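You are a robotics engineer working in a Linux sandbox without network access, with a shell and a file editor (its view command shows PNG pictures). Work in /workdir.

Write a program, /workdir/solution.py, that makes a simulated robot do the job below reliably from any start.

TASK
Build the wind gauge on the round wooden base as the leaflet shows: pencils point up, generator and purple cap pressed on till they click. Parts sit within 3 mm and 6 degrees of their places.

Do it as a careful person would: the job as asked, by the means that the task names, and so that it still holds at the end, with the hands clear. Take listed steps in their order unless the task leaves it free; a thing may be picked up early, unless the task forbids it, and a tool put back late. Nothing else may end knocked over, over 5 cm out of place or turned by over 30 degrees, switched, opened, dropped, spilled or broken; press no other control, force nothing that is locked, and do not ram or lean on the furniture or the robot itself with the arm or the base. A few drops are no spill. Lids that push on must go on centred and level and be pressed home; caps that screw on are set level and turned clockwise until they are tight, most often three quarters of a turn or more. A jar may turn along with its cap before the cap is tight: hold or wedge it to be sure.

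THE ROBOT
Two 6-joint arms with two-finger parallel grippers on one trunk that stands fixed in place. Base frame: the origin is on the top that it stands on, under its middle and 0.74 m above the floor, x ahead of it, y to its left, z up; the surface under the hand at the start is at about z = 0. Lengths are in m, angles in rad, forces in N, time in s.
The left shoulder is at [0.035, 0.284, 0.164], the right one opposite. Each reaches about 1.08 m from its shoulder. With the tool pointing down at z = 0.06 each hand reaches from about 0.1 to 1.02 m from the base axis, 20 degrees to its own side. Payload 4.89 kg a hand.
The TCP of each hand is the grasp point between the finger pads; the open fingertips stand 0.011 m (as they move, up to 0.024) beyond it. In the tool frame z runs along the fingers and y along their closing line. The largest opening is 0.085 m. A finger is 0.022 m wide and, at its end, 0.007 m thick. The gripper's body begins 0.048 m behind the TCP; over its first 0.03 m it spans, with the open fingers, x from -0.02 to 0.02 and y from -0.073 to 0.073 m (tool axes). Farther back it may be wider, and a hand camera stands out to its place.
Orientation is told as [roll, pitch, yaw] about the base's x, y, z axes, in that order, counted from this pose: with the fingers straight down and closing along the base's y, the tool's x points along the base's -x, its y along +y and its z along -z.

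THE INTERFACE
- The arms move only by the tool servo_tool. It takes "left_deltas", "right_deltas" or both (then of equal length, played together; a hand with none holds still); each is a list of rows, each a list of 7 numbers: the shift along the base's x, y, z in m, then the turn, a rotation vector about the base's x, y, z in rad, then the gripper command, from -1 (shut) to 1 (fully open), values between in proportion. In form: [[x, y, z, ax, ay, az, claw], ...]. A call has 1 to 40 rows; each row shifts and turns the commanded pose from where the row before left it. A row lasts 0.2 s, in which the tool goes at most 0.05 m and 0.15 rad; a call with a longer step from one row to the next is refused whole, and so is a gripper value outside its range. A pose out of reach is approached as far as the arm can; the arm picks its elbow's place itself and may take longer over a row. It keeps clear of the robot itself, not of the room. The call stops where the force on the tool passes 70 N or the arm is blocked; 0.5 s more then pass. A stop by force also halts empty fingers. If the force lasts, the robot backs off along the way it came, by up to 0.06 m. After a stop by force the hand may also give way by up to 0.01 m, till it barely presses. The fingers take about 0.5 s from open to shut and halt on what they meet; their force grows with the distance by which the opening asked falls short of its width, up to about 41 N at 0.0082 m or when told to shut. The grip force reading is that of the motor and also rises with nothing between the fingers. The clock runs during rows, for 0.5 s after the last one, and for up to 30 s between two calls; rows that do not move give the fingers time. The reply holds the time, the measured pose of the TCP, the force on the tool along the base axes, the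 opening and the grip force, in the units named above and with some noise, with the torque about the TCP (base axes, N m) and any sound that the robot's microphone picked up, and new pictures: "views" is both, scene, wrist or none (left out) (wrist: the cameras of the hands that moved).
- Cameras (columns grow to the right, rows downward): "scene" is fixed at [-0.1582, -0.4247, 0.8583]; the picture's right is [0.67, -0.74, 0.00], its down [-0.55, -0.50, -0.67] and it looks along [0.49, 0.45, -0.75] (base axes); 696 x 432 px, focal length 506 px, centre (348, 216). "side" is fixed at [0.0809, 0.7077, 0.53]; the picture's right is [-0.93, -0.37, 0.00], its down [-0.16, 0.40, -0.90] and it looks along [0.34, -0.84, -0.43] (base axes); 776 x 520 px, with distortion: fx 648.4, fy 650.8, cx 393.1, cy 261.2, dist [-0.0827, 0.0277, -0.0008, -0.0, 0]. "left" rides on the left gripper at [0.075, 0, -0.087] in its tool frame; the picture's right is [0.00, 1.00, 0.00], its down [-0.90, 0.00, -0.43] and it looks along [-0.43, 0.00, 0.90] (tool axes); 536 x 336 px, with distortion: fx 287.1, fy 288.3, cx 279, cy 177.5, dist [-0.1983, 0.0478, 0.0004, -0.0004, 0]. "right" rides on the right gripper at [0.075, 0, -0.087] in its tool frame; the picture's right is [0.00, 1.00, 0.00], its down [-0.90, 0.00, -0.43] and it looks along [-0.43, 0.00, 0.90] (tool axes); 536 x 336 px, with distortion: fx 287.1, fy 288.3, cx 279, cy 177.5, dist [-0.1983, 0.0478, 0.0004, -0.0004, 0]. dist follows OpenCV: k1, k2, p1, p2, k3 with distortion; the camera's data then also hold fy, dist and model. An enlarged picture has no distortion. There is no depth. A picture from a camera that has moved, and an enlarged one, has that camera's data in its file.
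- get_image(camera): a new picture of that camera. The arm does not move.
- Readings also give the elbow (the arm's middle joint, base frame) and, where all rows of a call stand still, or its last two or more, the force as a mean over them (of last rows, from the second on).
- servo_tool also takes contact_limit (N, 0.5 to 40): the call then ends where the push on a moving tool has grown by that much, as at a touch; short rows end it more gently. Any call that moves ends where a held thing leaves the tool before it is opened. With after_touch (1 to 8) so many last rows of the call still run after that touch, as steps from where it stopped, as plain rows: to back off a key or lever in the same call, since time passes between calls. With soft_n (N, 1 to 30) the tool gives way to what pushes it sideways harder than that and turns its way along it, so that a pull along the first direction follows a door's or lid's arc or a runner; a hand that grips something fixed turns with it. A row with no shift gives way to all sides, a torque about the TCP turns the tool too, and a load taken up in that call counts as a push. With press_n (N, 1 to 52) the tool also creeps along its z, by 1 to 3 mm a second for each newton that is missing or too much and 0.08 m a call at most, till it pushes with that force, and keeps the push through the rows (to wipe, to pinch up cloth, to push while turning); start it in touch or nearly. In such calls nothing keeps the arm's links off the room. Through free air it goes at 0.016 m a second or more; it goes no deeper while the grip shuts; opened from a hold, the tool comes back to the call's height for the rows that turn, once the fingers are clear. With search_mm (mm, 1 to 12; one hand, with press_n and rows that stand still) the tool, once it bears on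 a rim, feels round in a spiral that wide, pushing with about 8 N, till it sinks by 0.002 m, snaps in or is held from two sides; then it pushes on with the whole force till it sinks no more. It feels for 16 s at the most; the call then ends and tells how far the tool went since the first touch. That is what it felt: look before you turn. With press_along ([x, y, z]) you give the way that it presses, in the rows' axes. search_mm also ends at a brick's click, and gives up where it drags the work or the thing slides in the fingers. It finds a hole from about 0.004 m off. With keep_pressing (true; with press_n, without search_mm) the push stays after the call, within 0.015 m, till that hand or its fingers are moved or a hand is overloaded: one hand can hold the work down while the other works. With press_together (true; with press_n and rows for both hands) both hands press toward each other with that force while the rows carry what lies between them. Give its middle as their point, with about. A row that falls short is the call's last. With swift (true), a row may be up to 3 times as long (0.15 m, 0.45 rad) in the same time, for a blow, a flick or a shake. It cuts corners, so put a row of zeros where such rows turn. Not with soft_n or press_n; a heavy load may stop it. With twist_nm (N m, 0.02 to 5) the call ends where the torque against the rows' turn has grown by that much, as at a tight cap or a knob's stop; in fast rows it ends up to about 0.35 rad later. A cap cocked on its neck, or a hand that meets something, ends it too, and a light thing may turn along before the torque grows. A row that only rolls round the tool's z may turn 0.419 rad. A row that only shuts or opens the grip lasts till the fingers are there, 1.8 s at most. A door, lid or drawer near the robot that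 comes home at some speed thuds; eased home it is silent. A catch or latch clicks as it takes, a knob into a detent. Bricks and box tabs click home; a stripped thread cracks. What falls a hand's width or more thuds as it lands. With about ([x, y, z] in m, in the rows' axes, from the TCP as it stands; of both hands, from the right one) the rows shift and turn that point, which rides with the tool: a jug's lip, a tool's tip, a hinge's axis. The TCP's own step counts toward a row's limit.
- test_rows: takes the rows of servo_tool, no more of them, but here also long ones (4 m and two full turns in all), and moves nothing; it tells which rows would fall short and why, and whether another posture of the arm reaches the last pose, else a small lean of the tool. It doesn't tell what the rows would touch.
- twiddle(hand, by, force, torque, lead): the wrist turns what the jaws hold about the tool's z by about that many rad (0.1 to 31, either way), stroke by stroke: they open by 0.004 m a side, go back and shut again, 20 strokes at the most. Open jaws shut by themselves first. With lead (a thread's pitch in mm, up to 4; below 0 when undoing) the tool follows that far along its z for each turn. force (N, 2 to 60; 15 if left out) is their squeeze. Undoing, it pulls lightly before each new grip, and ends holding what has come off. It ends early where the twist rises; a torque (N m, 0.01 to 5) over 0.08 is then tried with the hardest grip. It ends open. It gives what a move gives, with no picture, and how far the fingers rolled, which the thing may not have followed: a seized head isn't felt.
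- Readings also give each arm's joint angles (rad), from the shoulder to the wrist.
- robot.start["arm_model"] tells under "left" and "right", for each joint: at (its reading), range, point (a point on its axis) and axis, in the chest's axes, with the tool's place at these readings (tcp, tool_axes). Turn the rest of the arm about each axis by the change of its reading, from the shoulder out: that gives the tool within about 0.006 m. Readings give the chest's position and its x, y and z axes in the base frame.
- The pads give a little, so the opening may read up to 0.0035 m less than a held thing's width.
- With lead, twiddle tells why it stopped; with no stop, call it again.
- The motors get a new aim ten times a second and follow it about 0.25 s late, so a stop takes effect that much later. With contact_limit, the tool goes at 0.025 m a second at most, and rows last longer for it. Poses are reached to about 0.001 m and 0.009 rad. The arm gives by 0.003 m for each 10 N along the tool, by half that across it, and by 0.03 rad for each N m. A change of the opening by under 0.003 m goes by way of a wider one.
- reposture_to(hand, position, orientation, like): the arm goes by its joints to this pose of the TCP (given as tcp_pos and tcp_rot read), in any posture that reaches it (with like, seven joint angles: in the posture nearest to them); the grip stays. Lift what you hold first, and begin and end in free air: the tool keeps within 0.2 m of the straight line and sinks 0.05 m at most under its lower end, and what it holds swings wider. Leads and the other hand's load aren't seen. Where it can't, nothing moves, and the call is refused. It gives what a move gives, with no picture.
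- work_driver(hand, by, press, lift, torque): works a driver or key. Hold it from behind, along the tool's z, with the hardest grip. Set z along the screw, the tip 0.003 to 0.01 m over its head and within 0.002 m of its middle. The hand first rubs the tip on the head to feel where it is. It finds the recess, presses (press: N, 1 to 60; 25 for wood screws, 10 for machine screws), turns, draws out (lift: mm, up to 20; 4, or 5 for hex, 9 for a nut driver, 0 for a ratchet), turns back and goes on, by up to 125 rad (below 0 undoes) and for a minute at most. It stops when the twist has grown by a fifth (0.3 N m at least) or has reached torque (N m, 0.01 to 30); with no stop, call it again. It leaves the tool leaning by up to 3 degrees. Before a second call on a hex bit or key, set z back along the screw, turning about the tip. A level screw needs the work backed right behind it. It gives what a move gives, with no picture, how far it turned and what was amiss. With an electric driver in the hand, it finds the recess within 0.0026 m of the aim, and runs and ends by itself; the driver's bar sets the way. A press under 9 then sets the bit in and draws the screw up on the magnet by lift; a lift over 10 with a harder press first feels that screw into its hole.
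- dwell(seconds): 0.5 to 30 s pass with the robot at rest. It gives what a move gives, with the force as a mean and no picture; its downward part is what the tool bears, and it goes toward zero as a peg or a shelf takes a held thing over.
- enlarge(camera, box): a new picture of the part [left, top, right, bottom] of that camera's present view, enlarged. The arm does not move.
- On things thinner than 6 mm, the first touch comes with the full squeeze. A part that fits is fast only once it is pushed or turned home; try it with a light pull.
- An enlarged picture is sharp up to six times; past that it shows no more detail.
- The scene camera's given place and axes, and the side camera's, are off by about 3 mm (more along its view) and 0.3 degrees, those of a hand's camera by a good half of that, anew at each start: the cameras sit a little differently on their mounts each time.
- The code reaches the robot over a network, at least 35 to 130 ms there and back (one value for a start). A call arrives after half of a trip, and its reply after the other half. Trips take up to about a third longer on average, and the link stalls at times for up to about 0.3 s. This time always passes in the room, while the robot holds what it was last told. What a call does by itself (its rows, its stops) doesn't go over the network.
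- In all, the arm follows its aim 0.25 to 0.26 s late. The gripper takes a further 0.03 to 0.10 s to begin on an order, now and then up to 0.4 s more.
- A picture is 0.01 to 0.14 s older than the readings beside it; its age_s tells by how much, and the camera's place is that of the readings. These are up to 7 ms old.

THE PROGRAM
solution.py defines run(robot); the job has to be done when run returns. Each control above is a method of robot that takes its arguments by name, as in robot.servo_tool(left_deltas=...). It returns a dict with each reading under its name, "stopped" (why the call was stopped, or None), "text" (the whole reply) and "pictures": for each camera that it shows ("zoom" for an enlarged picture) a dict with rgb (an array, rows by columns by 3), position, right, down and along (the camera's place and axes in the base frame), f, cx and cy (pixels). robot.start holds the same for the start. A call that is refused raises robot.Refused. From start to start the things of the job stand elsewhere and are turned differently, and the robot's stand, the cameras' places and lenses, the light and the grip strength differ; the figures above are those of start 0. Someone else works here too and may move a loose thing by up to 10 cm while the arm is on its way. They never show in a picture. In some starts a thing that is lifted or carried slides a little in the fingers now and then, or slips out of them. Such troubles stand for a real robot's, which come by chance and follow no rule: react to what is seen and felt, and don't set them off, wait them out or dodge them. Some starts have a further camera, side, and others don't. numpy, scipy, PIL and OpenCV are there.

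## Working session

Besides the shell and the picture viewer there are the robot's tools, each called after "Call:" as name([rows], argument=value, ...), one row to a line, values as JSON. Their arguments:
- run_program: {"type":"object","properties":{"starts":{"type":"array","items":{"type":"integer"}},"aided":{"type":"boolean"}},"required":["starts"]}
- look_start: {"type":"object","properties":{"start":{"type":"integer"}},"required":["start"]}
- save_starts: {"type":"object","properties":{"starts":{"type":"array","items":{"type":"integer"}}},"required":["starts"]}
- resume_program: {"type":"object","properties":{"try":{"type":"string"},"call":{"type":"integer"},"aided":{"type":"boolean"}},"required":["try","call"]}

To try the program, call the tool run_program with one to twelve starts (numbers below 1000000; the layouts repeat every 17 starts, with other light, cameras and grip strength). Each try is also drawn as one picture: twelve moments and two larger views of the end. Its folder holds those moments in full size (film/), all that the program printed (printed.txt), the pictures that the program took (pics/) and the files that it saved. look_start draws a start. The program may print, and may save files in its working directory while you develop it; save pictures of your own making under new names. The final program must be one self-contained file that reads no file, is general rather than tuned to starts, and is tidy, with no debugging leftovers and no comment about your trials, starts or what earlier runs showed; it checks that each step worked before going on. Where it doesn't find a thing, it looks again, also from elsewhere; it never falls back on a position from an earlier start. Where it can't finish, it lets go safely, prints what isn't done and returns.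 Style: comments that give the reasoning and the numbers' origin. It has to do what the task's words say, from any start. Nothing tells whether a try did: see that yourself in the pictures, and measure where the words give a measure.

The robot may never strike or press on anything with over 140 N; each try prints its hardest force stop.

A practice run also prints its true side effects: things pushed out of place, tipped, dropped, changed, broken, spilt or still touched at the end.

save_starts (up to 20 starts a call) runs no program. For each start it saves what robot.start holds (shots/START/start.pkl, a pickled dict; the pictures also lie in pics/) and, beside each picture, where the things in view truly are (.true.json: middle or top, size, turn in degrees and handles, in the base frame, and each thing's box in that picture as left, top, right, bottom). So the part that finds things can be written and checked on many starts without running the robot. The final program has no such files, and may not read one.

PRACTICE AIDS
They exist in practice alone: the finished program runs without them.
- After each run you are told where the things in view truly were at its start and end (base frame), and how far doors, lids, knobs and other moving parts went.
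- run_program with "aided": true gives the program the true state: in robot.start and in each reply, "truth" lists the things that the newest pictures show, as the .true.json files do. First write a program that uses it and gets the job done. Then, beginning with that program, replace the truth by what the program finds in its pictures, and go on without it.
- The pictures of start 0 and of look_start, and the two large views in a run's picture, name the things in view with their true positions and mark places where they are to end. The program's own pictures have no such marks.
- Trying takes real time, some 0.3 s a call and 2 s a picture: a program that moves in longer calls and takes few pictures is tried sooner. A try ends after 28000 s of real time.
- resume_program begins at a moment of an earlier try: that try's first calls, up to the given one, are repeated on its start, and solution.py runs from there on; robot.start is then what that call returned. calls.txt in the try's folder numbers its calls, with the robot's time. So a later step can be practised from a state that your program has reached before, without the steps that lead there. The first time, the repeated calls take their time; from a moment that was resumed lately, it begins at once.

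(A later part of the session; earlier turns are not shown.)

```bash
cd /workdir && cat src/46_finding.py src/48_room.py src/60_eyes.py
```

```text
# --------------------------------------------------------------------------------------------
# Finding things in pictures

def lens_pixels(lens, local):
    """Where points, given in a camera's axes, fall in its plain picture."""
    flat = local[..., :2] / np.maximum(local[..., 2:], 0.01)
    squares = np.minimum(np.sum(flat ** 2, -1, keepdims=True), 2)
    k1, k2 = lens.get("dist", (0, 0))[:2]
    return (lens["cx"], lens["cy"]) + lens["f"] * flat * (1 + k1 * squares + k2 * squares ** 2)


def ring_mean(image, inner, outer):
    """The image's mean over a ring round each cell; the radii are in cells."""
    radii = np.hypot(*np.ogrid[-outer:outer + 1, -outer:outer + 1])
    ring = (radii >= inner) & (radii <= outer)
    return cv2.filter2D(np.float32(image), -1, ring / ring.sum(), borderType=cv2.BORDER_CONSTANT)


def base_sightings(pictures):
    """Spots that look like the base from above, a wooden disc with blue on it; likeliest first."""
    cell = 3 * MM
    x, y = np.mgrid[0:0.68:cell, -0.8:0.8:cell]
    grid, total = np.dstack([x, y, np.full_like(x, 0.024)]), 0
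    for picture in pictures:
        pixels = lens_pixels(picture, carry(inverse(camera_frame(picture)), grid))
        seen = np.all((pixels > 0) & (pixels < picture["rgb"].shape[1::-1]), -1)
        if seen.any():
            rgb = sample(np.float32(picture["rgb"]), pixels)
            warmth = (rgb[..., 0] - rgb[..., 2]) / (rgb.sum(-1) + 30)
            warmth -= np.median(warmth[seen])  # most of the bench is grey or white
            wood, blue = seen & (warmth > 0.08) & (warmth < 0.4), seen & (warmth < -0.12)
            light = rgb.sum(-1) * seen
            contrast = (ring_mean(light * wood, 0, 19) / (ring_mean(wood, 0, 19) + 0.01)
                        / (ring_mean(light, 24, 30) / (ring_mean(seen, 24, 30) + 0.01) + 1))
            signs = (ring_mean(wood | blue, 0, 19) - ring_mean(wood | blue | ~seen, 24, 30),
                     ring_mean(wood, 0, 20), ring_mean(blue, 6, 17) / 0.08, (contrast - 0.9) / 0.3)
            total += np.prod(np.clip(signs, 0, 1), 0)
    peaks = (total == cv2.dilate(total, np.ones((31, 31)))) & (total > 0.1)
    return grid[peaks][np.argsort(-total[peaks])] * (1, 1, 0)


@lru_cache(None)
def aspects(kind):
    """How a part looks from all round, in steps of 15 degrees.

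    Each aspect is the turn that takes the way to the eye to z, then edge points with their
    tangents and points on the faces; these are turned so, and counted from the part's middle.
    """
    shape, found = kind.shape, []
    for tilt in range(0, 91 if kind.reversible else 181, 15):
        count = max(1, round(24 * np.sin(tilt * DEG) / kind.sides))
        for bearing in np.arange(count) * 360 / kind.sides / count:
            rotation = swing(slanted(tilt, bearing), Z)[:3, :3]
            points, _, tangents = shape.edges(shape.middle + 0.3 * rotation[2])
            faces = shape.points[shape.normals @ rotation[2] > 0.3]
            some, few = (np.linspace(0, len(each) - 1, n).astype(int) for each, n in ((points, 90), (faces, 30)))
            found.append((rotation, len(points), *((each @ rotation.T) for each in (
                points[some] - shape.middle, tangents[some], faces[few] - shape.middle))))
    return found


def guesses(kind, view, spot, reach, tinted=None, usable=None, count=8):
    """The poses, unlike each other, in which a part lying near a spot matches a picture best."""
    radius = length(kind.shape.half)
    cut = Cutout(view, spot, 1.15 * radius + reach, max(radius / 22, reach / 9))
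    way = unit(view.eye - spot)
    spins = swing(Z, way)[:3, :3] @ Rotation.from_rotvec(np.arange(36)[:, None] * 10 * DEG * Z).as_matrix()
    found = []
    for rotation, size, *vectors in aspects(kind):
        edges, tangents, faces = (each @ spins.transpose(0, 2, 1) for each in vectors)
        rests = -np.min(kind.shape.hull @ (spins @ rotation)[:, 2].T, 0)
        middles = spot + way * (rests / way[2])[:, None]
        cells = cut.template(edges + middles[:, None], tangents)
        scores = cut.scores(cells, reach)
        for spin, middle, each in zip(spins, middles, scores):
            found.append(((each.max() - 0.15) * size ** 0.3, spin @ rotation, middle, each))
    poses = []
    for _, rotation, middle, scores in sorted(found, key=lambda entry: -entry[0])[:400]:
        pose = frame(rotation, middle + cut.best_shift(scores)) @ shift(*-kind.shape.middle)
        if all(apart(kind, pose, known) > 0.3 * radius for known in poses):
            poses.append(pose)
            if len(poses) == count:
                break
    return poses


def apart(kind, pose, other_pose):
    """How far the corners of a part lie from each other in two poses."""
    corners = Thing(kind, other_pose).corners()
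    return length(Thing(kind, kind.aligned(pose, other_pose)).corners() - corners).mean()


# --------------------------------------------------------------------------------------------
# The room

MAT_TOP = 0.012


def block(x0, x1, y0, y1, z0, z1):
    """A box along the axes, as the pose of its middle and its half sizes."""
    return (shift((x0 + x1) / 2, (y0 + y1) / 2, (z0 + z1) / 2),
            np.array([x1 - x0, y1 - y0, z1 - z0]) / 2)


# The robot's camera mast, in the base frame; measured in the fixed cameras' pictures.
MAST = [block(-0.08, 0.08, -0.045, 0.045, 0, 0.12), block(-0.22, -0.08, -0.08, 0.08, 0.74, 0.92),
        (shift(-0.08, 0, 0.44) @ turn(Y, -13 * DEG), np.array([0.025, 0.025, 0.36]))]

# The mat and the furniture, from the foot of the tower; measured likewise.
MAT = block(-0.14, 0.15, -0.333, 0.327, 0, MAT_TOP)
FURNITURE = [block(0.055, 0.5, -1, 1, 0.645, 0.9),          # shelf with its lamp
             block(0.055, 0.5, -0.76, -0.55, 0.44, 0.7),    # its brackets
             block(0.055, 0.5, 0.67, 0.74, 0.44, 0.7),
             block(0.405, 0.6, -1, 1, -1, 1),               # back wall
             block(-1, 1, -1, -0.745, -1, 1),               # side wall
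             block(-0.145, 0.205, -0.74, -0.465, 0, 0.09),  # bin
             block(-0.155, 0.07, 0.347, 0.74, 0, 0.03),     # tray
             block(-0.13, 0.05, 0.42, 0.72, 0, 0.06),       # the cloths in it
             block(0.17, 0.4, 0.45, 0.74, 0, 0.08),         # goggles
             block(0.2, 0.4, -0.74, -0.55, 0, 0.025)]       # calculator


# Until they have been measured: where the leaflet may stand, and where parts may be.
ANY_LEAFLET = shift(0.165) @ turn(Y, 30 * DEG) @ shift(0.05, 0, 0.15), np.array([0.05, 0.36, 0.16])
ANY_PARTS = [block(-0.15, 0.2, -0.37, 0.37, 0, 0.076), block(-0.075, 0.055, 0.105, 0.125, 0, 0.1)]


class Boxes:
    """Obstacles as boxes."""

    def __init__(self, boxes):
        self.unplace = np.array([inverse(pose) for pose, _ in boxes])
        self.halves = np.array([half for _, half in boxes])

    def distance(self, points):
        points = np.asarray(points)
        local = (points.reshape(-1, 3) @ self.unplace[:, :3, :3].reshape(-1, 3).T
                 ).reshape(*points.shape[:-1], -1, 3) + self.unplace[:, :3, 3]
        return box_distance(local, self.halves).min(-1)


class World:
    """What is known of the bench."""

    def __init__(self):
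        self.things = []
        self.foot = None     # of the tower, on the bench
        self.leaflet = ANY_LEAFLET
        self.unseen = ANY_PARTS

    def near(self, spot, radius, without=()):
        return [thing for thing in self.things
                if thing not in without and length(thing.middle - spot) < radius + thing.radius]

    def furniture(self):
        return MAST + [(shift(*self.foot) @ pose, half) for pose, half in (*FURNITURE, self.leaflet)]

    def boxes(self, without=()):
        return (self.furniture() + [(shift(*self.foot) @ pose, half) for pose, half in self.unseen]
                + [thing.box() for thing in self.things if thing not in without])

    def work_area(self):
        """Spots all over the mat and the free bench round it."""
        spots = self.foot + np.mgrid[-0.24:0.21:0.03, -0.375:0.39:0.03, :1].reshape(3, -1).T
        spots[:, 2] = self.heights(spots)
        return spots[spots[:, 2] <= MAT_TOP + MM]

    def heights(self, spots):
        """The height of the bench, or of the mat or the low furniture on it, under the spots."""
        above = np.c_[np.reshape(spots, (-1, 3))[:, :2], np.full(np.size(spots) // 3, 0.4)]
        heights = np.zeros(len(above))
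        for pose, half in self.furniture() + [(shift(*self.foot) @ MAT[0], MAT[1])]:
            ends = (np.stack([-half, half])[:, None] - carry(inverse(pose), above)) / (1e-12 - pose[2, :3])
            enter, leave = ends.min(0).max(1), ends.max(0).min(1)
            heights = np.where((enter < leave) & (leave > 0), np.maximum(heights, 0.4 - enter), heights)
        return heights

    def meeting_spots(self):
        """Places where a part may change hands: low over the mat, so that a slip does no harm."""
        spots = self.foot + np.array([(x, y, 0.13) for x in (-0.06, 0.0, 0.06)
                                      for y in (-0.26, -0.2, -0.14, 0.14, 0.2, 0.26)])
        return spots[np.argsort(np.abs(spots[:, 1]))[:12]]

    def points_near(self, spot, without=()):
        """Points on all that a hand at the spot might touch; they lie closest under the fingers."""
        ground = np.concatenate([
            np.mgrid[-reach:reach:step, -reach:reach:step, :1].reshape(3, -1).T
            for reach, step in ((0.05, 1.5 * MM), (0.2, 6 * MM))]) + spot
        ground[:, 2] = self.heights(ground)
        points = np.concatenate([ground] + [thing.points() for thing in self.near(spot, 0.2, without)])
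        # Hands come from above, so the highest points matter most: keep one for each cell.
        points = points[np.argsort(-points[:, 2])]
        cells = np.round(points / (1.5 * MM, 1.5 * MM, 4 * MM)).astype(int) @ (1 << 40, 1 << 20, 1)
        return points[np.unique(cells, return_index=True)[1]]


# --------------------------------------------------------------------------------------------
# Looking

def ways_at(*tilts):
    return [slanted(tilt, bearing) for tilt in tilts for bearing in range(0, 360 if tilt else 1, 30)]


class Eyes:
    """Takes the hand cameras to where they see best, and measures things in their pictures."""

    def __init__(self, rig):
        self.rig, self.world = rig, rig.world

    def face(self, spot, ways, distances, dislike, hands=HANDS, still=None):
        """Bring a camera to see a spot from one of the ways, and return its hand.

        dislike(way, camera pose) is a cost. The hand named as still stays where it is.
        """
        rig, options = self.rig, []
        choices = list(itertools.product(ways, distances, np.arange(8) * 45 * DEG))
        obstacles = rig.obstacles()
        for hand in hands:
            tools = np.array([rig.aim(hand, spot, *choice) for choice in choices])
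            postures = rig.arms[hand].joints(tools)
            gaps = rig.clearance(hand, postures, obstacles, rig.posture(still) if still else None)
            for index in np.flatnonzero(gaps > rig.MARGIN):
                posture, camera = postures[index], tools[index] @ rig.mounts[hand]
                effort = length((posture - rig.posture(hand)) * (1, 1, 1, 0.5, 0.5, 0.25))
                options.append((0.5 * effort + rig.strain(posture) + dislike(choices[index][0], camera),
                                hand, posture, [(camera[:3, 3], spot)]))
        for _, hand, posture, sights in sorted(options, key=lambda option: option[0])[:30]:
            blocked = rig.sight_gap(hand, [posture], sights, Arm.INNER)[0] < 0
            aside = rig.posture(still) if still else rig.aside(other(hand), [posture], sights)
            if aside is not None and not blocked and rig.travel({other(hand): aside, hand: posture}, still):
                rig.rest()
                return hand
        raise Setback("no camera can get a view of that spot")

    def close_up(self, things, seen_from=(), zone=None, hands=HANDS, still=None):
        """A picture of things (or of what of them is in a zone), from another way than the given views'."""
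        points = np.concatenate([thing.points() for thing in things])
        normals = np.concatenate([thing.shape.normals @ thing.pose[:3, :3].T for thing in things])
        if zone is not None:
            inside = length(points - zone[0]) < zone[1]
            points, normals = points[inside], normals[inside]
        spot, radius = (points.min(0) + points.max(0)) / 2, length(np.ptp(points, axis=0)) / 2
        some = slice(None, None, len(points) // 120 + 1)
        blockers = self.world.near(spot, 0.1)
        fixed = [self.rig.outline(still)] if still else []

        @lru_cache(None)
        def dislike_way(*way):
            shown = in_sight((points + 0.5 * MM * normals)[some], spot + 0.2 * np.array(way), fixed, blockers)
            area = np.mean(shown * np.maximum(normals[some] @ way, 0))
            alike = [(unit(view.eye - spot) @ way) ** 2 for view in seen_from]
            return -3 * np.log(area + 0.01) + 4 * max(alike, default=0)

        def dislike(way, camera):
            return dislike_way(*way) + 6 * length(camera[:3, 3] - spot)

        hand = self.face(spot, ways_at(0, 30, 50, 68), (0.17, 0.22, 0.3), dislike, hands, still)
        return self.rig.snap(hand, points_round(spot, 0.8 * radius + 0.008))

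    def refit(self, thing, views, reach=3 * MM, firmness=LOOSE):
        """Correct a thing's pose by the views. Returns how well each of them bears it out."""
        blockers = self.world.near(thing.middle, 0.12, [thing])
        pose = fit(thing.shape, thing.pose, views, reach, firmness, blockers)
        thing.pose = thing.kind.aligned(pose, thing.pose)
        return [each.mean() if len(each) > 10 else np.nan for each in support(thing.shape, pose, views, blockers)]

    def calibrate(self, base):
        """Measure the tower's base together with the errors of both cameras' mounts."""
        spot, views = carry(base.pose, (0, 0, 0.025)), []

        def alike(_, camera):
            return 3 * max([(np.trace(camera[:3, :3].T @ view.camera[:3, :3]) + 1) / 4
                            for view in views if view.hand == hand], default=0)

        # Near and far views part a camera's shift from its tilt; slanted ones tell its depth.
        for hand in HANDS:
            for tilts, distances in ((0, 15), (0.38,)), ((45,), (0.25, 0.29)), ((0, 15), (0.2, 0.23)), ((45,), (0.25, 0.29)):
                self.face(spot, ways_at(*tilts), distances, alike, [hand])
                views.append(self.rig.snap(hand, points_round(spot, 0.055)))
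        base.pose, self.rig.mount_errors = calibrate(base.shape, base.pose, views)
        return [each.mean() for each in support(base.shape, base.pose, views)]

    def scan(self, spots):
        """Take wide pictures from above, one after the other, until all the spots have shown."""
        while len(spots):
            crowd = length(spots[:, None] - spots) < 0.11
            aimed = crowd[np.argmax(crowd.sum(1) + 30 * length(spots - spots.mean(0)))]
            middle = spots[aimed].mean(0)

            def uncovered(_, camera):
                return -in_field(camera, spots).sum() / 30

            view = self.rig.snap(self.face(middle, ways_at(0, 25), (0.34,), uncovered))
            yield view
            shown = view.shows(spots) & in_field(view.camera, spots)
            spots = spots[~shown & (length(spots - middle) > max(0.04, length(spots - middle).min()))]


def in_field(camera, spots):
    """Which spots a hand camera sees well: clear of the picture's rim and fingers, and not too flatly."""
    local = carry(inverse(camera), spots)
    x, y = local[:, :2].T / np.maximum(local[:, 2], 0.01)
    return (np.abs(x) < 0.8) & (y > -0.48) & (y < 0.12) & (unit(camera[:3, 3] - spots)[:, 2] > 0.7)


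def points_round(spot, radius):
    return spot + radius * np.r_[np.eye(3), -np.eye(3)]
```

```bash
cd /workdir && cat src/50_rig.py
```

```text
# --------------------------------------------------------------------------------------------
# Moving the arms

def other(hand):
    return HANDS[hand == "left"]


def line(start, end, step=0.01):
    """Poses along the straight way from start to end, without the start."""
    way = difference(start, end)
    count = int(np.ceil(max(length(way[:3]) / step, length(way[3:]) / (4 * step), 1e-6)))
    return [moved(start, way * i / count) for i in range(1, count + 1)]


class Rig:
    """Both arms with their readings, their paths through the room and their cameras."""
    MARGIN = 0.02  # kept on the way, since the arms lag and cut corners
    LEAST = 0.004  # kept where they stop
    IDLE_OPENING = 0.044  # the widest that the balls round a hand take in

    def __init__(self, robot, world):
        self.robot, self.world, self.reading = robot, world, robot.start
        self.arms = {hand: Arm(robot.start, hand) for hand in HANDS}
        self.claws = dict.fromkeys(HANDS, 2 * self.IDLE_OPENING / FULL_OPENING - 1)
        self.loads = dict.fromkeys(HANDS)  # (thing, its pose in the tool frame)
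        self.mounts = {hand: inverse(self.pose(hand)) @ camera_frame(robot.start["pictures"][hand])
                       for hand in HANDS}
        self.mount_errors = {hand: np.eye(4) for hand in HANDS}
        self.random = np.random.default_rng(0)

    # Readings

    def pose(self, hand):
        axes = Rotation.from_euler("xyz", self.reading[hand + "_tcp_rot"]).as_matrix()
        return frame(axes @ TOOL_DOWN, self.reading[hand + "_tcp_pos"])

    def posture(self, hand):
        return np.delete(self.reading[hand + "_joint angles"], 2)

    def opening(self, hand):
        return self.reading[hand + "_opening"]

    def outline(self, hand):
        """What of an arm can hide things: its hand's pose and opening, and the balls round its links."""
        centres, radii = self.arms[hand].balls(self.posture(hand))
        return self.pose(hand), self.opening(hand), centres[0, Arm.LINKS], radii[Arm.LINKS]

    def note(self, reading):
        """Keep a reading; what the hands hold goes along with them."""
        self.reading = reading
        for hand, load in self.loads.items():
            if load:
                load[0].pose = self.pose(hand) @ load[1]
        return reading

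    def rest(self, seconds=0.5):
        return self.note(self.robot.dwell(seconds=seconds))

    def force(self, hand):
        """The mean force on the tool at rest."""
        return np.array(self.rest()[hand + "_mean force"])

    # Plain moves

    def play(self, hand, poses, pause=0, **options):
        """Take a hand through the poses, a row for each. Tells why it stopped early, if it did."""
        poses = [self.pose(hand), *poses]
        steps = [difference(*pair) for pair in zip(poses, poses[1:])] + [np.zeros(6)] * pause
        rows = [[*map(float, step), self.claws[hand]] for step in steps]
        for first in range(0, len(rows), 40):
            self.note(self.robot.servo_tool(**{hand + "_deltas": rows[first:first + 40]}, **options))
            if self.reading["stopped"] or "out of reach" in self.reading["text"]:
                return self.reading["stopped"] or "out of reach"
        return None

    def glide(self, hand, pose, step=0.01, wait=0, **options):
        """A straight move, by so much a row, after some rows at rest.

        With soft_n the arm lands within 0.3 mm, against 1 mm without; at 30 N it never gives way.
        """
        now = self.pose(hand)
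        return self.play(hand, [now] * wait + line(now, pose, step), pause=1, soft_n=30, **options)

    def feel_to(self, hand, pose, step=0.004, wait=0):
        """A slow straight move that ends at a touch. Tells whether it got there."""
        return not self.glide(hand, pose, step, wait, contact_limit=5)

    def trim(self, hand, pose, way, point, tolerance):
        """Bring a hand onto the line through a pose, until a point that rides with it is within tolerance.

        Rows that press land within 0.1 mm sideways; at 1 N the hand creeps on by 0.3 mm a row.
        """
        for _ in range(3):
            now = self.pose(hand)
            miss = carry(now @ inverse(pose), point) - point
            if length(np.cross(miss, way)) < tolerance and length(difference(now, pose)[3:]) < 0.6 * DEG:
                break
            self.play(hand, line(now, moved(pose, way * (miss @ way))), pause=1,
                      press_n=1, press_along=list(map(float, way)))

    def press(self, hand, way, force):
        """Push along a way with a force until the hand sinks no more. Returns the sounds heard."""
        sounds = ""
        for _ in range(8):
            before = self.pose(hand)[:3, 3]
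            self.play(hand, [], pause=6, press_n=force, press_along=list(map(float, way)))
            sounds += str(self.reading.get("heard", ""))
            if self.reading["stopped"] or (self.pose(hand)[:3, 3] - before) @ way < 0.3 * MM:
                break
        return sounds

    def withdraw(self, hand, way, least=0.02):
        """Move straight along a way, at least so far, until the arm is in the clear."""
        poses = [moved(self.pose(hand), way * (least + more)) for more in np.arange(8) * 0.015]
        gaps = self.clearance(hand, self.arms[hand].joints(poses), self.obstacles(), self.posture(other(hand)))
        return self.glide(hand, poses[np.argmax(np.minimum(gaps, 3 * self.LEAST))])

    def order_fingers(self, hand, opening):
        """Set the opening that the next rows ask for."""
        self.claws[hand] = float(np.clip(2 * opening / FULL_OPENING - 1, -1, 1))

    def set_fingers(self, hand, opening):
        self.order_fingers(hand, opening)
        self.play(hand, [], pause=3)

    # Clearance

    def balls(self, hand, postures):
        """The balls round an arm and round what it holds."""
        centres, radii = self.arms[hand].balls(postures)
        if not self.loads[hand]:
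            return centres, radii
        thing, held = self.loads[hand]
        middles = self.arms[hand].tool(postures) @ np.r_[carry(held, thing.shape.middle), 1]
        return (np.concatenate([centres, middles[:, None, :3]], 1),
                np.r_[radii, length(thing.shape.half)])

    def obstacles(self, without=()):
        held = [load[0] for load in self.loads.values() if load]
        return Boxes(self.world.boxes([*held, *without]))

    def clearance(self, hand, postures, obstacles, beside=None, at_work=False):
        """For each posture, the least gap to the room, the arm itself and the other arm.

        Unless the other arm's posture is given, only its base counts. A hand at work is checked
        against the room more finely elsewhere.
        """
        postures = np.reshape(postures, (-1, 6))
        gaps = np.full(len(postures), -1.0)
        valid = ~np.isnan(postures[:, 0])
        if valid.any():
            centres, radii = self.balls(hand, postures[valid])
            bare = len(Arm.HAND_BALLS) + Arm.LINK_BALLS
            own = self.arms[hand].own_clearance(*Arm.shy(centres[:, :bare], radii[:bare]))
            # The shoulder has no choice but to swing a few millimetres over the bench's things.
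            far, reach = centres[:, Arm.COLUMN.stop:], radii[Arm.COLUMN.stop:]
            room = np.minimum(obstacles.distance(far), far[..., 2] - MAT_TOP) - reach
            room[:, :Arm.SHOULDER_BALLS] += self.MARGIN
            if at_work:
                room = room[:, :bare + Arm.HAND.start - Arm.COLUMN.stop]
            near, sizes = Arm.shy(*self.balls(other(hand), self.posture(other(hand)) if beside is None else beside))
            part = Arm.COLUMN if beside is None else slice(None)
            gaps[valid] = np.min([own, room.min(1),
                                  ball_gap(Arm.shy(centres, radii), (near[:, part], sizes[part]))], 0)
        return gaps

    def standoffs(self, hand, ways, obstacles):
        """For each way, given as poses back from a hold: the first that is in the clear, and a cost."""
        postures = self.arms[hand].joints(ways).reshape(*ways.shape[:2], 6)
        costs, found = self.strain(postures[:, 0]), np.full(len(ways), -1)
        least = self.clearance(hand, postures[:, 0], obstacles, at_work=True)
        for index in range(1, ways.shape[1]):
            smooth = np.abs(postures[:, index] - postures[:, 0]).max(1) < 1
            open_ = np.flatnonzero((found < 0) & (least > self.LEAST) & smooth)
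            found[open_[self.clearance(hand, postures[open_, index], obstacles) > 2 * self.LEAST]] = index - 1
        return found, np.where(found >= 0, costs + 0.1 * found + 0.008 / np.maximum(least, 1e-6), np.inf)

    @staticmethod
    def strain(postures):
        """A cost that grows as the joints near their limits."""
        spare = np.minimum(postures - Arm.LIMITS[:, 0], Arm.LIMITS[:, 1] - postures)
        return np.nan_to_num(np.sum(0.02 / (spare + 0.01), -1), nan=np.inf)

    def sight_gap(self, hand, postures, sights, part=slice(None)):
        """For each posture, how far an arm keeps from the lines of sight (eye, spot)."""
        if not len(sights):
            return np.ones(len(postures))
        points = np.concatenate([np.linspace(eye, spot, 10)[2:] for eye, spot in sights])
        centres, radii = self.arms[hand].balls(postures)
        return ball_gap((centres[:, part], radii[part]), (points[None], np.zeros(len(points))))

    # Paths

    def sweep(self, hand, start, end):
        """Postures on the straight way between two, and how far the hand has gone at each."""
        postures = np.linspace(start, end, int(np.abs(end - start).max() / 0.04) + 2)
        centres = self.arms[hand].balls(postures)[0]
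        return postures, np.r_[0, np.cumsum(length(np.diff(centres, axis=0)).max(1))]

    def route(self, hand, start, goal, beside):
        """A clear path as a list of postures: straight, or by way of one or two others."""
        arm, obstacles = self.arms[hand], self.obstacles()
        ends = self.clearance(hand, [start, goal], obstacles, beside)
        stops = [start, goal]
        for rise, pose in itertools.product((0.04, 0.08, 0.14, 0.2), arm.tool([start, goal])):
            stops += [arm.joints(shift(z=rise) @ pose)[0], arm.joints(pose @ shift(z=-rise))[0]]
        stops += list(np.clip(np.linspace(start, goal, 60)
                              + self.random.normal(0, (0.35, 0.25, 0.25, 0.3, 0.25, 0.3), (60, 6)),
                              *Arm.LIMITS.T))
        stops = np.array(stops)
        roomy = self.clearance(hand, stops[2:], obstacles, beside) > self.MARGIN
        stops = stops[np.r_[True, True, roomy]]

        @lru_cache(None)
        def clear(i, j):
            postures, gone = self.sweep(hand, stops[i], stops[j])
            needed = np.full(len(gone), self.MARGIN)
            if i == 0:  # a tight start or end may be left or neared by degrees
                needed = np.minimum(needed, ends[0] - 0.002 + 0.1 * gone)
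            if j == 1:
                needed = np.minimum(needed, ends[1] - 0.002 + 0.1 * (gone[-1] - gone))
            return np.all(self.clearance(hand, postures, obstacles, beside) >= needed)

        ways = range(2, len(stops))
        paths = [(0, 1)] + [(0, i, 1) for i in ways] + [(0, *ij, 1) for ij in itertools.permutations(ways, 2)]
        apart = length((stops[:, None] - stops) * (1, 1, 1, 0.5, 0.5, 0.25)) + 0.05
        for path in sorted(paths, key=lambda path: sum(apart[path[:-1], path[1:]])):
            if clear.cache_info().misses > 250:
                break
            if clear(*path[:2]) and clear(*path[-2:]) and (len(path) < 4 or clear(*path[1:3])):
                return stops[list(path)]
        return None

    def follow(self, hand, path):
        """Drive along a path of postures, at up to 0.03 m and 0.12 rad a row."""
        arm, poses = self.arms[hand], []
        for start, end in zip(path, path[1:]):
            fine = arm.tool(np.linspace(start, end, 41))
            steps = np.array([difference(*pair) for pair in zip(fine, fine[1:])])
            rows = np.r_[0, np.cumsum(np.max([length(steps[:, :3]) / 0.03, length(steps[:, 3:]) / 0.12,
                                              np.full(40, np.abs(end - start).max() / 40 / 0.13)], 0))]
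            # Easing into each corner keeps the lagging arm on the path.
            marks = np.r_[np.linspace(0, max(rows[-1] - 0.4, 0), int(rows[-1]) + 2)[1:], rows[-1]]
            shares = np.interp(marks, rows, np.linspace(0, 1, 41))
            poses += list(arm.tool(start + shares[:, None] * (end - start)))
        stopped = self.play(hand, poses, pause=2)
        miss = difference(self.pose(hand), poses[-1])
        if stopped or length(miss[:3]) > 0.012 or length(miss[3:]) > 0.06:
            raise Setback(f"the {hand} arm fell short of its goal: {stopped}")

    def retreats(self, hand):
        """Postures with the hand well above the bench and pointing down, nearest first."""
        now = self.posture(hand)
        bends = (-0.6, 2.25), (-0.55, 1.85), (-0.15, 1.85), (-0.75, 1.6)
        postures = np.array([(pan, lift, elbow, lift + elbow, np.pi / 2, now[5])
                             for pan in np.arange(-150, 76, 15) * DEG for lift, elbow in bends])
        postures = postures[self.clearance(hand, postures, self.obstacles()) > self.MARGIN]
        return postures[np.argsort(length((postures - now) * (1, 1, 1, 0.3, 0.3, 0)))]

    def aside(self, hand, busy, sights=()):
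        """A posture that leaves room for the other arm's postures and its lines of sight, or None."""
        postures = np.r_[[self.posture(hand)], self.retreats(hand)]
        centres, radii = Arm.shy(*self.balls(other(hand), busy))
        gaps = ball_gap(Arm.shy(*self.balls(hand, postures)),
                        (centres.reshape(1, -1, 3), np.tile(radii, len(centres))))
        in_sight = self.sight_gap(hand, postures, sights) < 0.005
        for fit in (gaps > 1.5 * self.MARGIN) & ~in_sight, gaps > 1.5 * self.MARGIN, gaps > self.LEAST:
            if fit.any():
                return postures[np.argmax(fit)]
        return None

    def travel(self, goals, still=None):
        """Take both arms to their goal postures, one after the other. Tells whether there is a way."""
        orders = [[(hand, goals[hand]) for hand in order] for order in (list(goals), list(goals)[::-1])]
        for (first, goal), then in list(orders):  # or one steps back while the other passes
            step_back = self.aside(first, self.sweep(then[0], self.posture(then[0]), then[1])[0][::4])
            if step_back is not None and first != still:
                orders.append([(first, step_back), then, (first, goal)])
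        for order in orders:
            now, paths = {hand: self.posture(hand) for hand in HANDS}, []
            for hand, goal in order:
                if np.abs(goal - now[hand]).max() > 0.004:
                    paths.append((hand, self.route(hand, now[hand], goal, now[other(hand)])))
                    if paths[-1][1] is None:
                        break
                    now[hand] = goal
            else:
                for hand, path in paths:
                    self.follow(hand, path)
                return True
        return False

    def go(self, hand, pose, later=(), sights=()):
        """Take a hand to a pose, with the other arm out of the way of that and of the later poses."""
        postures = self.arms[hand].joints([pose, *later])
        aside = None if np.isnan(postures).any() else self.aside(other(hand), postures, sights)
        if aside is None or not self.travel({other(hand): aside, hand: postures[0]}):
            raise Setback(f"there is no clear way for the {hand} hand")

    # Cameras

    def aim(self, hand, spot, way, distance, roll):
        """The tool pose whose camera sees the spot from that way, above the open fingers' tips."""
        sight = self.mounts[hand][:3, :3] @ unit([0, -0.22, 1])
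        axes = swing(-Z, -way) @ turn(Z, roll) @ swing(TOOL_DOWN @ sight, -Z) @ frame(TOOL_DOWN)
        return shift(*(spot + distance * way)) @ axes @ shift(*-self.mounts[hand][:3, 3])

    def snap(self, hand, points=None):
        """An enlarged picture that takes in the points as far as the camera sees them, or all it sees."""
        lens = self.robot.start["pictures"][hand]
        low, high = np.zeros(2), np.array(lens["rgb"].shape[1::-1])
        if points is not None:
            pixels = lens_pixels(lens, carry(inverse(self.pose(hand) @ self.mounts[hand]), points))
            first, last = np.clip([pixels.min(0), pixels.max(0)], 0, high)
            half = np.maximum((last - first) / 2, high / 12)  # six times is the sharpest
            middle = np.clip((first + last) / 2, half, high - half)
            low, high = middle - half, middle + half
        picture = self.robot.enlarge(camera=hand, box=[round(v) for v in (*low, *high)])["pictures"]["zoom"]
        return View(picture, hand, self.mounts[hand], self.mount_errors[hand], list(map(self.outline, HANDS)))
```

```bash
cd /workdir && cat src/55_grips.py src/70_work.py
```

```text
# --------------------------------------------------------------------------------------------
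# Planning grips

TIP_GAP = 1.2 * MM  # left ahead of the fingertips; the arms stop within half of that
# How wide the fingers open on each side, what they keep from other things sideways, and its cost.
ALLOWANCES = ((4 * MM, 3 * MM, 0.0), (2 * MM, 1.2 * MM, 1.5))
STANDOFFS = np.array([0.04, 0.06, 0.09, 0.13])


@lru_cache(None)
def swept_boxes(shut, open_):
    """The lower and upper corners of boxes that hold the hand at two openings and between."""
    middles, halves = np.moveaxis([gripper_boxes(shut), gripper_boxes(open_)], 1, 0)
    return (middles - halves).min(0), (middles + halves).max(0)


def room_ahead(points, shut, open_, margin):
    """How far along its z a tool can come before it meets one of the points, given in its axes."""
    low, high = swept_boxes(shut, open_)
    x, y = points[:, 0], np.abs(points[:, 1])
    near = (x > low[:, 0].min() - margin) & (x < high[:, 0].max() + margin) & (y < high[:, 1].max() + margin)
    x, y, z = x[near], y[near], points[near, 2]
    return min(z.min(initial=1.0, where=(x > x0 - margin) & (x < x1 + margin) & (y > y0 - margin) & (y < y1 + margin)) - z1
               for (x0, y0, _), (x1, y1, z1) in zip(low, high)) - TIP_GAP


class Grip:
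    """A line along which a hand comes at a pinch. Its depth is the TCP's place on that line."""

    def __init__(self, kind, pinch, axes, offset):
        self.kind, self.pinch, self.width = kind, pinch, pinch.width
        self.axes, self.line = axes, axes @ shift(offset)
        spots = carry(inverse(self.line) @ pinch.pose, pinch.spots)
        self.spots = spots[np.abs(spots[:, 0]) < 10.5 * MM, ::2] - (0, tip_reach(self.width))
        # At least 8 mm of the pad lies on the part, to allow for a slide; over 25 gains nothing.
        first, last = self.spots[:, 1].min(initial=1), self.spots[:, 1].max(initial=-1)
        self.ideal = np.clip(last + 0.5 * MM, first + 8 * MM, first + 25 * MM)
        self.least_cost = self.cost(self.ideal)

    def cost(self, depth):
        """Grows as the pads' hold gets shorter, shallower or less central."""
        held = self.spots[self.spots[:, 1] < depth]
        if len(held) < 2:
            return np.inf
        extent, bite = length(np.ptp(held, axis=0)), depth - held[:, 1].min()
        if extent < 3 * MM or bite < 1.8 * MM:
            return np.inf
        return (self.pinch.cost + (6 * MM / extent) ** 2 + (2.5 * MM / bite) ** 2
                + (held[:, 0].mean() / (10 * MM)) ** 2)

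    @cached_property
    def deepest(self):
        """The best depth that the part itself leaves room for."""
        points = carry(inverse(self.line), self.kind.shape.points)
        return min(self.ideal, room_ahead(points, self.width + 3 * MM, self.width + 8 * MM, 1 * MM))


@lru_cache(None)
def grips_of(kind):
    """The grips on a part, in steps of 15 degrees round each pinch and of 4 mm across it."""
    grips = []
    for pinch, tilt, side in itertools.product(kind.pinches, np.arange(-165, 181, 15) * DEG, (0, np.pi)):
        mirrored = kind.sides % 2 == 0 and abs(pinch.pose[2, 1]) < 0.5 and not pinch.pose[:2, 3].any()
        if tilt >= 0 or not mirrored:  # else half a turn of the part gives the same grip
            axes = pinch.pose @ turn(Y, tilt) @ turn(Z, side)
            grips += [Grip(kind, pinch, axes, offset) for offset in np.arange(-8, 9) * 4 * MM]
    return [grip for grip in grips if grip.least_cost < 6]


@dataclass
class Hold:
    """A hand on a part at a site: the part's pose, turned to suit the grip, and the way in."""
    hand: str
    grip: Grip
    part: np.ndarray
    depth: float
    gap: float
    standoff: float
    cost: float

    @property
    def in_part(self):
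        return self.grip.line @ shift(z=self.depth)

    @property
    def tool(self):
        return self.part @ self.in_part

    @property
    def opening(self):
        return self.grip.width + 2 * self.gap


class Site:
    """A part's pose among its surroundings; tells how a hand can get at it there."""

    def __init__(self, rig, part, pose, lean_cost):
        self.rig, self.lean_cost = rig, lean_cost
        if part.kind.sides == ROUND and abs(pose[2, 2]) < 0.99:  # one pinch of a lying part is level
            pose = pose @ turn(Z, heading(pose[2, :2]))
        self.poses = pose @ part.kind.symmetries
        self.points = rig.world.points_near(carry(pose, part.shape.middle), [part])
        self.obstacles = rig.obstacles([part])
        self.known = {}

    def leans(self, grip):
        """For each of the part's like poses, what the tool's lean from the vertical costs."""
        angles = np.arccos(np.clip(-self.poses[:, 2, :3] @ grip.axes[:3, 2], -1, 1))
        return np.where(angles < 92 * DEG, self.lean_cost * (angles / (45 * DEG)) ** 2, np.inf)

    def reaches(self, hand, grip):
        """The like poses at which the arm can take the grip, as (cost, pose, standoff), best first."""
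        key = hand, id(grip.axes)
            leans = self.leans(grip)
            poses, leans = self.poses[np.isfinite(leans)], leans[np.isfinite(leans)]
            tools = poses @ grip.line @ shift(z=grip.ideal)
            ways = np.array([[tool @ shift(z=-back) for back in (0, *STANDOFFS)] for tool in tools])
            found = zip(leans, poses, *self.rig.standoffs(hand, ways, self.obstacles))
            self.known[key] = sorted(((lean + cost, pose, STANDOFFS[index]) for lean, pose, index, cost in found
                                      if np.isfinite(cost)), key=lambda reach: reach[0])

    def holds(self, hand, grip):
        """The holds with that grip, each as deep as the surroundings allow."""
        key = hand, grip
            self.known[key], best = [], np.inf
            for cost, pose, standoff in self.reaches(hand, grip):
                if cost + grip.cost(grip.deepest) >= best:
                    break
                points = carry(inverse(pose @ grip.line), self.points)
                for gap, margin, extra in ALLOWANCES:
                    depth = min(grip.deepest, room_ahead(points, grip.width, grip.width + 2 * gap, margin))
                    if cost + extra + grip.cost(depth) < best:
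                        best = cost + extra + grip.cost(depth)
                        self.known[key].append(Hold(hand, grip, pose, depth, gap, standoff, cost + extra))


def best_holds(kind, sites, hand, count, limit=np.inf):
    """The cheapest ways for a hand to have a part in one grip at all the sites.

    Each is its cost and a hold for each site.
    """
    found, bounds = [], []
    for grip in grips_of(kind):
        bounds.append((grip.least_cost + sum(site.leans(grip).min() for site in sites), grip))
    for bound, grip in sorted(bounds, key=lambda entry: entry[0]):
        if bound >= (found[count - 1][0] if len(found) >= count else limit):
            break
        if all(site.reaches(hand, grip) for site in sites) and np.isfinite(grip.cost(grip.deepest)):
            choices = []
            for holds in itertools.product(*(site.holds(hand, grip) for site in sites)):
                depth = min(hold.depth for hold in holds)
                choices.append((grip.cost(depth) + sum(hold.cost for hold in holds),
                                [replace(hold, depth=depth) for hold in holds]))
            found += [choice for choice in sorted(choices, key=lambda choice: choice[0])[:1] if choice[0] < limit]
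            found.sort(key=lambda choice: choice[0])
    return found[:count]


def passes(coming, staying):
    """Whether one hand can come to its hold on a part, or leave it, while the other has its own."""
    points = carry(inverse(coming.in_part) @ staying.in_part, gripper_points(staying.grip.width))
    return room_ahead(points, coming.grip.width, coming.opening, 4 * MM) > 3 * MM


def meeting(rig, part, giver, taker):
    """Where in the air two holds can be had at once, as (cost, giver, taker), or None."""
    towards = giver.in_part[:3, 2] + taker.in_part[:3, 2] + 0.01 * Z
    hanging = swing(towards, -Z) @ shift(*-(giver.in_part[:3, 3] + taker.in_part[:3, 3]) / 2)
    poses = np.array([shift(*spot) @ turn(Z, yaw) @ hanging
                      for spot in rig.world.meeting_spots() for yaw in np.arange(18) * 20 * DEG])
    obstacles, costs, reaches = rig.obstacles([part]), np.zeros(len(poses)), []
    for hold in giver, taker:
        ways = poses[:, None] @ hold.in_part @ np.array([shift(z=-back) for back in (0, 0.1)])
        postures = rig.arms[hold.hand].joints(ways).reshape(len(poses), 2, 6)
        costs += rig.strain(postures[:, 0]) + 0 * postures[:, 1, 0]
        reaches.append(postures)
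    for index in np.argsort(costs)[:np.isfinite(costs).sum()][:12]:
        gives, takes = (postures[index] for postures in reaches)
        gaps = [rig.clearance(giver.hand, gives, obstacles, takes[1]),
                rig.clearance(taker.hand, takes[0], obstacles, gives[1])]
        if np.concatenate(gaps).min() > 2 * rig.LEAST:
            return costs[index], *(replace(hold, part=poses[index], standoff=0.1) for hold in (giver, taker))
    return None


def plan_grips(rig, part, seat):
    """The holds that take a part to its seat: two of one hand, or two of each hand in turn."""
    here, there = Site(rig, part, part.pose, 0.5), Site(rig, part, seat, 2.0)
    plans = [plan for hand in HANDS for plan in best_holds(part.kind, [here, there], hand, 1, 12)]
    handover_cost = 4.0
    limit = min([cost for cost, _ in plans], default=np.inf) - handover_cost
    pairs = []
    for hand in HANDS if limit > 0 else ():
        takes = best_holds(part.kind, [there], other(hand), 40, limit)
        gives = best_holds(part.kind, [here], hand, 120, limit) if takes else []
        pairs += [(first + second, give, take) for first, (give,) in gives for second, (take,) in takes]
    tries = 0
    for cost, give, take in sorted(pairs, key=lambda pair: pair[0]):
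        if tries > 60 or cost + handover_cost > min([cost for cost, _ in plans], default=np.inf):
            break
        if passes(take, give) and passes(give, take):
            tries += 1
            found = meeting(rig, part, give, take)
            if found:
                plans.append((cost + handover_cost + found[0], [give, *found[1:], take]))
    return min(plans, key=lambda plan: plan[0], default=(np.inf, None))


# --------------------------------------------------------------------------------------------
# The work

@dataclass
class Step:
    """One part's place, given in the frame of the part that carries it."""
    title: str
    kind: Kind
    carrier: "Step"
    place: np.ndarray
    travel: float        # from where the part begins to go in, down to its seat
    force: float = 6.0   # that seats it
    colour: str = None
    part: Thing = None

    @property
    def seat(self):
        return self.carrier.part.pose @ self.place


def leaflet_steps(base):
    """The leaflet's steps in their order. The heights follow from the parts' sizes."""
    foot = Step("base", BASE, None, np.eye(4), 0, part=base)
    pencils = [Step(f"pencil {i + 1}", PENCIL, foot, shift(*post * MM, 12 * MM), 20 * MM)
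               for i, post in enumerate(POSTS)]
    sleeves = [Step(f"sleeve {i + 1}", SLEEVE, pencil, shift(z=20 * MM), 68 * MM)
               for i, pencil in enumerate(pencils)]
    deck = Step("deck", DECK, foot, shift(z=72 * MM), 28 * MM)
    generator = Step("generator", GENERATOR, deck, shift(z=8 * MM), 12 * MM, force=30)
    hub = Step("hub", HUB, generator, shift(z=27.5 * MM), 35 * MM)
    scoops = [Step(f"scoop {i + 1}", SCOOP, hub, turn(Z, i * 90 * DEG) @ shift(8.3 * MM, 0, 10 * MM), 14 * MM,
                   force=3, colour="white" if i else "red") for i in range(4)]
    disc = Step("disc", DISC, generator, shift(z=44.5 * MM), 18 * MM)
    cap = Step("cap", CAP, generator, shift(z=52.5 * MM), 10 * MM, force=30)
    return [*pencils, *sleeves, deck, generator, hub, *scoops, disc, cap]


SETTLED = stiffness(0.5 * MM, 0.5 * DEG)  # of a part of the tower since it was last measured


class Builder:
    def __init__(self, robot):
        self.world = World()
        self.rig = Rig(robot, self.world)
        self.eyes = Eyes(self.rig)
        self.steps = []

    def loose(self, step):
        """The parts that would do for a step."""
        used = [each.part for each in self.steps]
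        return [thing for thing in self.world.things if thing.kind is step.kind and thing not in used
                and step.colour in (None, thing.colour)]

    # Picking up

    def inspect(self, part):
        views = [self.eyes.close_up([part])]
        views.append(self.eyes.close_up([part], views))
        if np.nanmin(self.eyes.refit(part, views, 6 * MM)) < 0.5:
            raise Setback(f"the {part.kind.name} is not where it was seen")
        return views

    def close_on(self, part, hold):
        """Bring the open fingers round a part and shut them."""
        rig, hand = self.rig, hold.hand
        tool = part.kind.aligned(part.pose, hold.part) @ hold.in_part
        rig.order_fingers(hand, hold.opening)
        if rig.glide(hand, tool @ shift(z=-0.03), wait=2, contact_limit=5) or not rig.feel_to(hand, tool):
            rig.withdraw(hand, -tool[:3, 2])
            raise Setback(f"the fingers met something on the way to the {part.kind.name}")
        rig.trim(hand, tool, -tool[:3, 2], tool[:3, 3], 0.7 * MM)
        rig.set_fingers(hand, 0)
        if not -4 * MM < rig.opening(hand) - hold.grip.width < 2 * MM:
            rig.set_fingers(hand, hold.opening)
            rig.withdraw(hand, -tool[:3, 2])
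            raise Setback(f"the fingers did not close on the {part.kind.name} as planned")
        # The pads centre what they grip.
        held = inverse(rig.pose(hand)) @ part.kind.aligned(part.pose, hold.part)
        rig.loads[hand] = part, shift(y=-(held @ hold.grip.pinch.pose)[1, 3]) @ held

    def pick(self, part, hold, views):
        rig, hand = self.rig, hold.hand
        rig.go(hand, hold.tool @ shift(z=-hold.standoff), [hold.tool])
        rig.rest()
        last_look = rig.snap(hand, part.corners(0.006))
        if self.eyes.refit(part, [last_look, *views], 1.5 * MM)[0] < 0.45:
            raise Setback(f"the {part.kind.name} has been moved")
        self.close_on(part, hold)
        rig.withdraw(hand, Z, 0.03)

    def let_go(self, hand, opening):
        self.rig.loads[hand] = None
        self.rig.set_fingers(hand, opening)
        self.rig.withdraw(hand, -self.rig.pose(hand)[:3, 2], 0.03)
        self.rig.order_fingers(hand, self.rig.IDLE_OPENING)

    def measure_held(self, hand, views):
        """Find how the part sits in the fingers now."""
        part, tool = self.rig.loads[hand][0], self.rig.pose(hand)
        # It can slide and turn between the pads, but hardly against them.
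        firmness = stiffness((3 * MM, 0.5 * MM, 3 * MM), (2 * DEG, 8 * DEG, 2 * DEG), tool[:3, :3])
        scores = self.eyes.refit(part, views, 6 * MM, firmness)
        self.rig.loads[hand] = part, inverse(tool) @ part.pose
        if not np.nanmin(scores) > 0.45:
            raise Setback(f"the {part.kind.name} does not show in the fingers")

    def hand_over(self, part, give, take):
        rig = self.rig
        postures = {give.hand: rig.arms[give.hand].joints(give.part @ inverse(rig.loads[give.hand][1]))[0],
                    take.hand: rig.arms[take.hand].joints(take.tool @ shift(z=-take.standoff))[0]}
        if np.isnan(list(postures.values())).any() or not rig.travel(postures):
            raise Setback("the hands cannot meet")
        rig.rest()
        self.measure_held(give.hand, [rig.snap(hand, part.corners(0.004)) for hand in HANDS])
        self.close_on(part, take)
        self.let_go(give.hand, give.opening)

    # Putting in place

    def over_seat(self, step, hand, like, height):
        """The tool's pose with its part at a height over the seat."""
        return moved(step.kind.aligned(step.seat, like), height * step.seat[:3, 2]) @ inverse(self.rig.loads[hand][1])

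    def bring(self, step, hold):
        """Carry the part to just over where it begins to go in."""
        rig, hand = self.rig, hold.hand
        poses = [self.over_seat(step, hand, hold.part, step.travel + more) for more in np.arange(1, 8) * 0.014]
        gaps = rig.clearance(hand, rig.arms[hand].joints(poses), rig.obstacles())
        rig.go(hand, poses[np.argmax(np.minimum(gaps, 3 * rig.LEAST))], [poses[0]])
        if not rig.feel_to(hand, poses[0], 0.005):
            raise Setback(f"the {step.kind.name} met something over its place")

    def take_aim(self, step, hand):
        """Measure the held part and what carries it, both in the same pictures."""
        rig, (part, _) = self.rig, self.rig.loads[hand]
        carrier, mouth = step.carrier.part, carry(step.seat, (0, 0, step.travel))
        zone = (mouth + part.middle) / 2, length(mouth - part.middle) / 2 + max(part.radius, 0.02)
        rig.rest()
        views = [rig.snap(hand, np.r_[part.corners(0.004), points_round(mouth, 0.015)])]
        views.append(self.eyes.close_up([part, carrier], views, zone, [other(hand)], still=hand))
        self.measure_held(hand, views)
        self.eyes.refit(carrier, views, 1.5 * MM, SETTLED)

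    def insert(self, step, hand):
        """Lower the part into its seat. Tells whether it went in."""
        rig, (part, _) = self.rig, self.rig.loads[hand]
        down = -step.seat[:3, 2]

        def over(height):
            return self.over_seat(step, hand, part.pose, height)

        def height():
            return (over(0)[:3, 3] - rig.pose(hand)[:3, 3]) @ down

        rig.feel_to(hand, over(step.travel + 4 * MM))
        rig.trim(hand, over(0), down, carry(step.seat, (0, 0, step.travel)), 0.25 * MM)
        if step.travel > 0.025:
            rig.feel_to(hand, over(3 * MM), 0.003)
        rig.press(hand, down, min(step.force, 5))
        if height() > step.travel - 4 * MM:
            rig.glide(hand, over(step.travel + 0.014))
            return False
        if step.force > 6:
            rig.press(hand, down, step.force)
        return True

    def check(self, step, part):
        """Measure a part that has been put in place."""
        self.rig.rest()
        views = [self.rig.snap(hand, part.corners(0.012)) for hand in HANDS]
        self.eyes.refit(step.carrier.part, views, 2 * MM, SETTLED)
        scores = self.eyes.refit(part, views, 4 * MM, stiffness(3 * MM, 3 * DEG))
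        part.pose = part.kind.aligned(part.pose, step.seat)
        miss = difference(step.seat, part.pose)
        print(step.title, np.round(np.r_[miss[:3] / MM, miss[3:] / DEG], 2), np.round(scores, 2))
        step.part = part

    def attempt(self, step):
        part = min(self.loose(step), key=lambda thing: length(thing.middle - step.seat[:3, 3]))
        views = self.inspect(part)
        _, holds = plan_grips(self.rig, part, step.seat)
        if holds is None:
            raise Setback(f"there is no grip on the {part.kind.name}")
        self.pick(part, holds[0], views)
        if len(holds) > 2:
            self.hand_over(part, *holds[1:3])
        hold = holds[-1]
        self.bring(step, hold)
        for _ in range(3):
            self.take_aim(step, hold.hand)
            if self.insert(step, hold.hand):
                break
        else:
            raise Setback(f"the {part.kind.name} does not go in")
        self.let_go(hold.hand, hold.opening)
        self.check(step, part)
```

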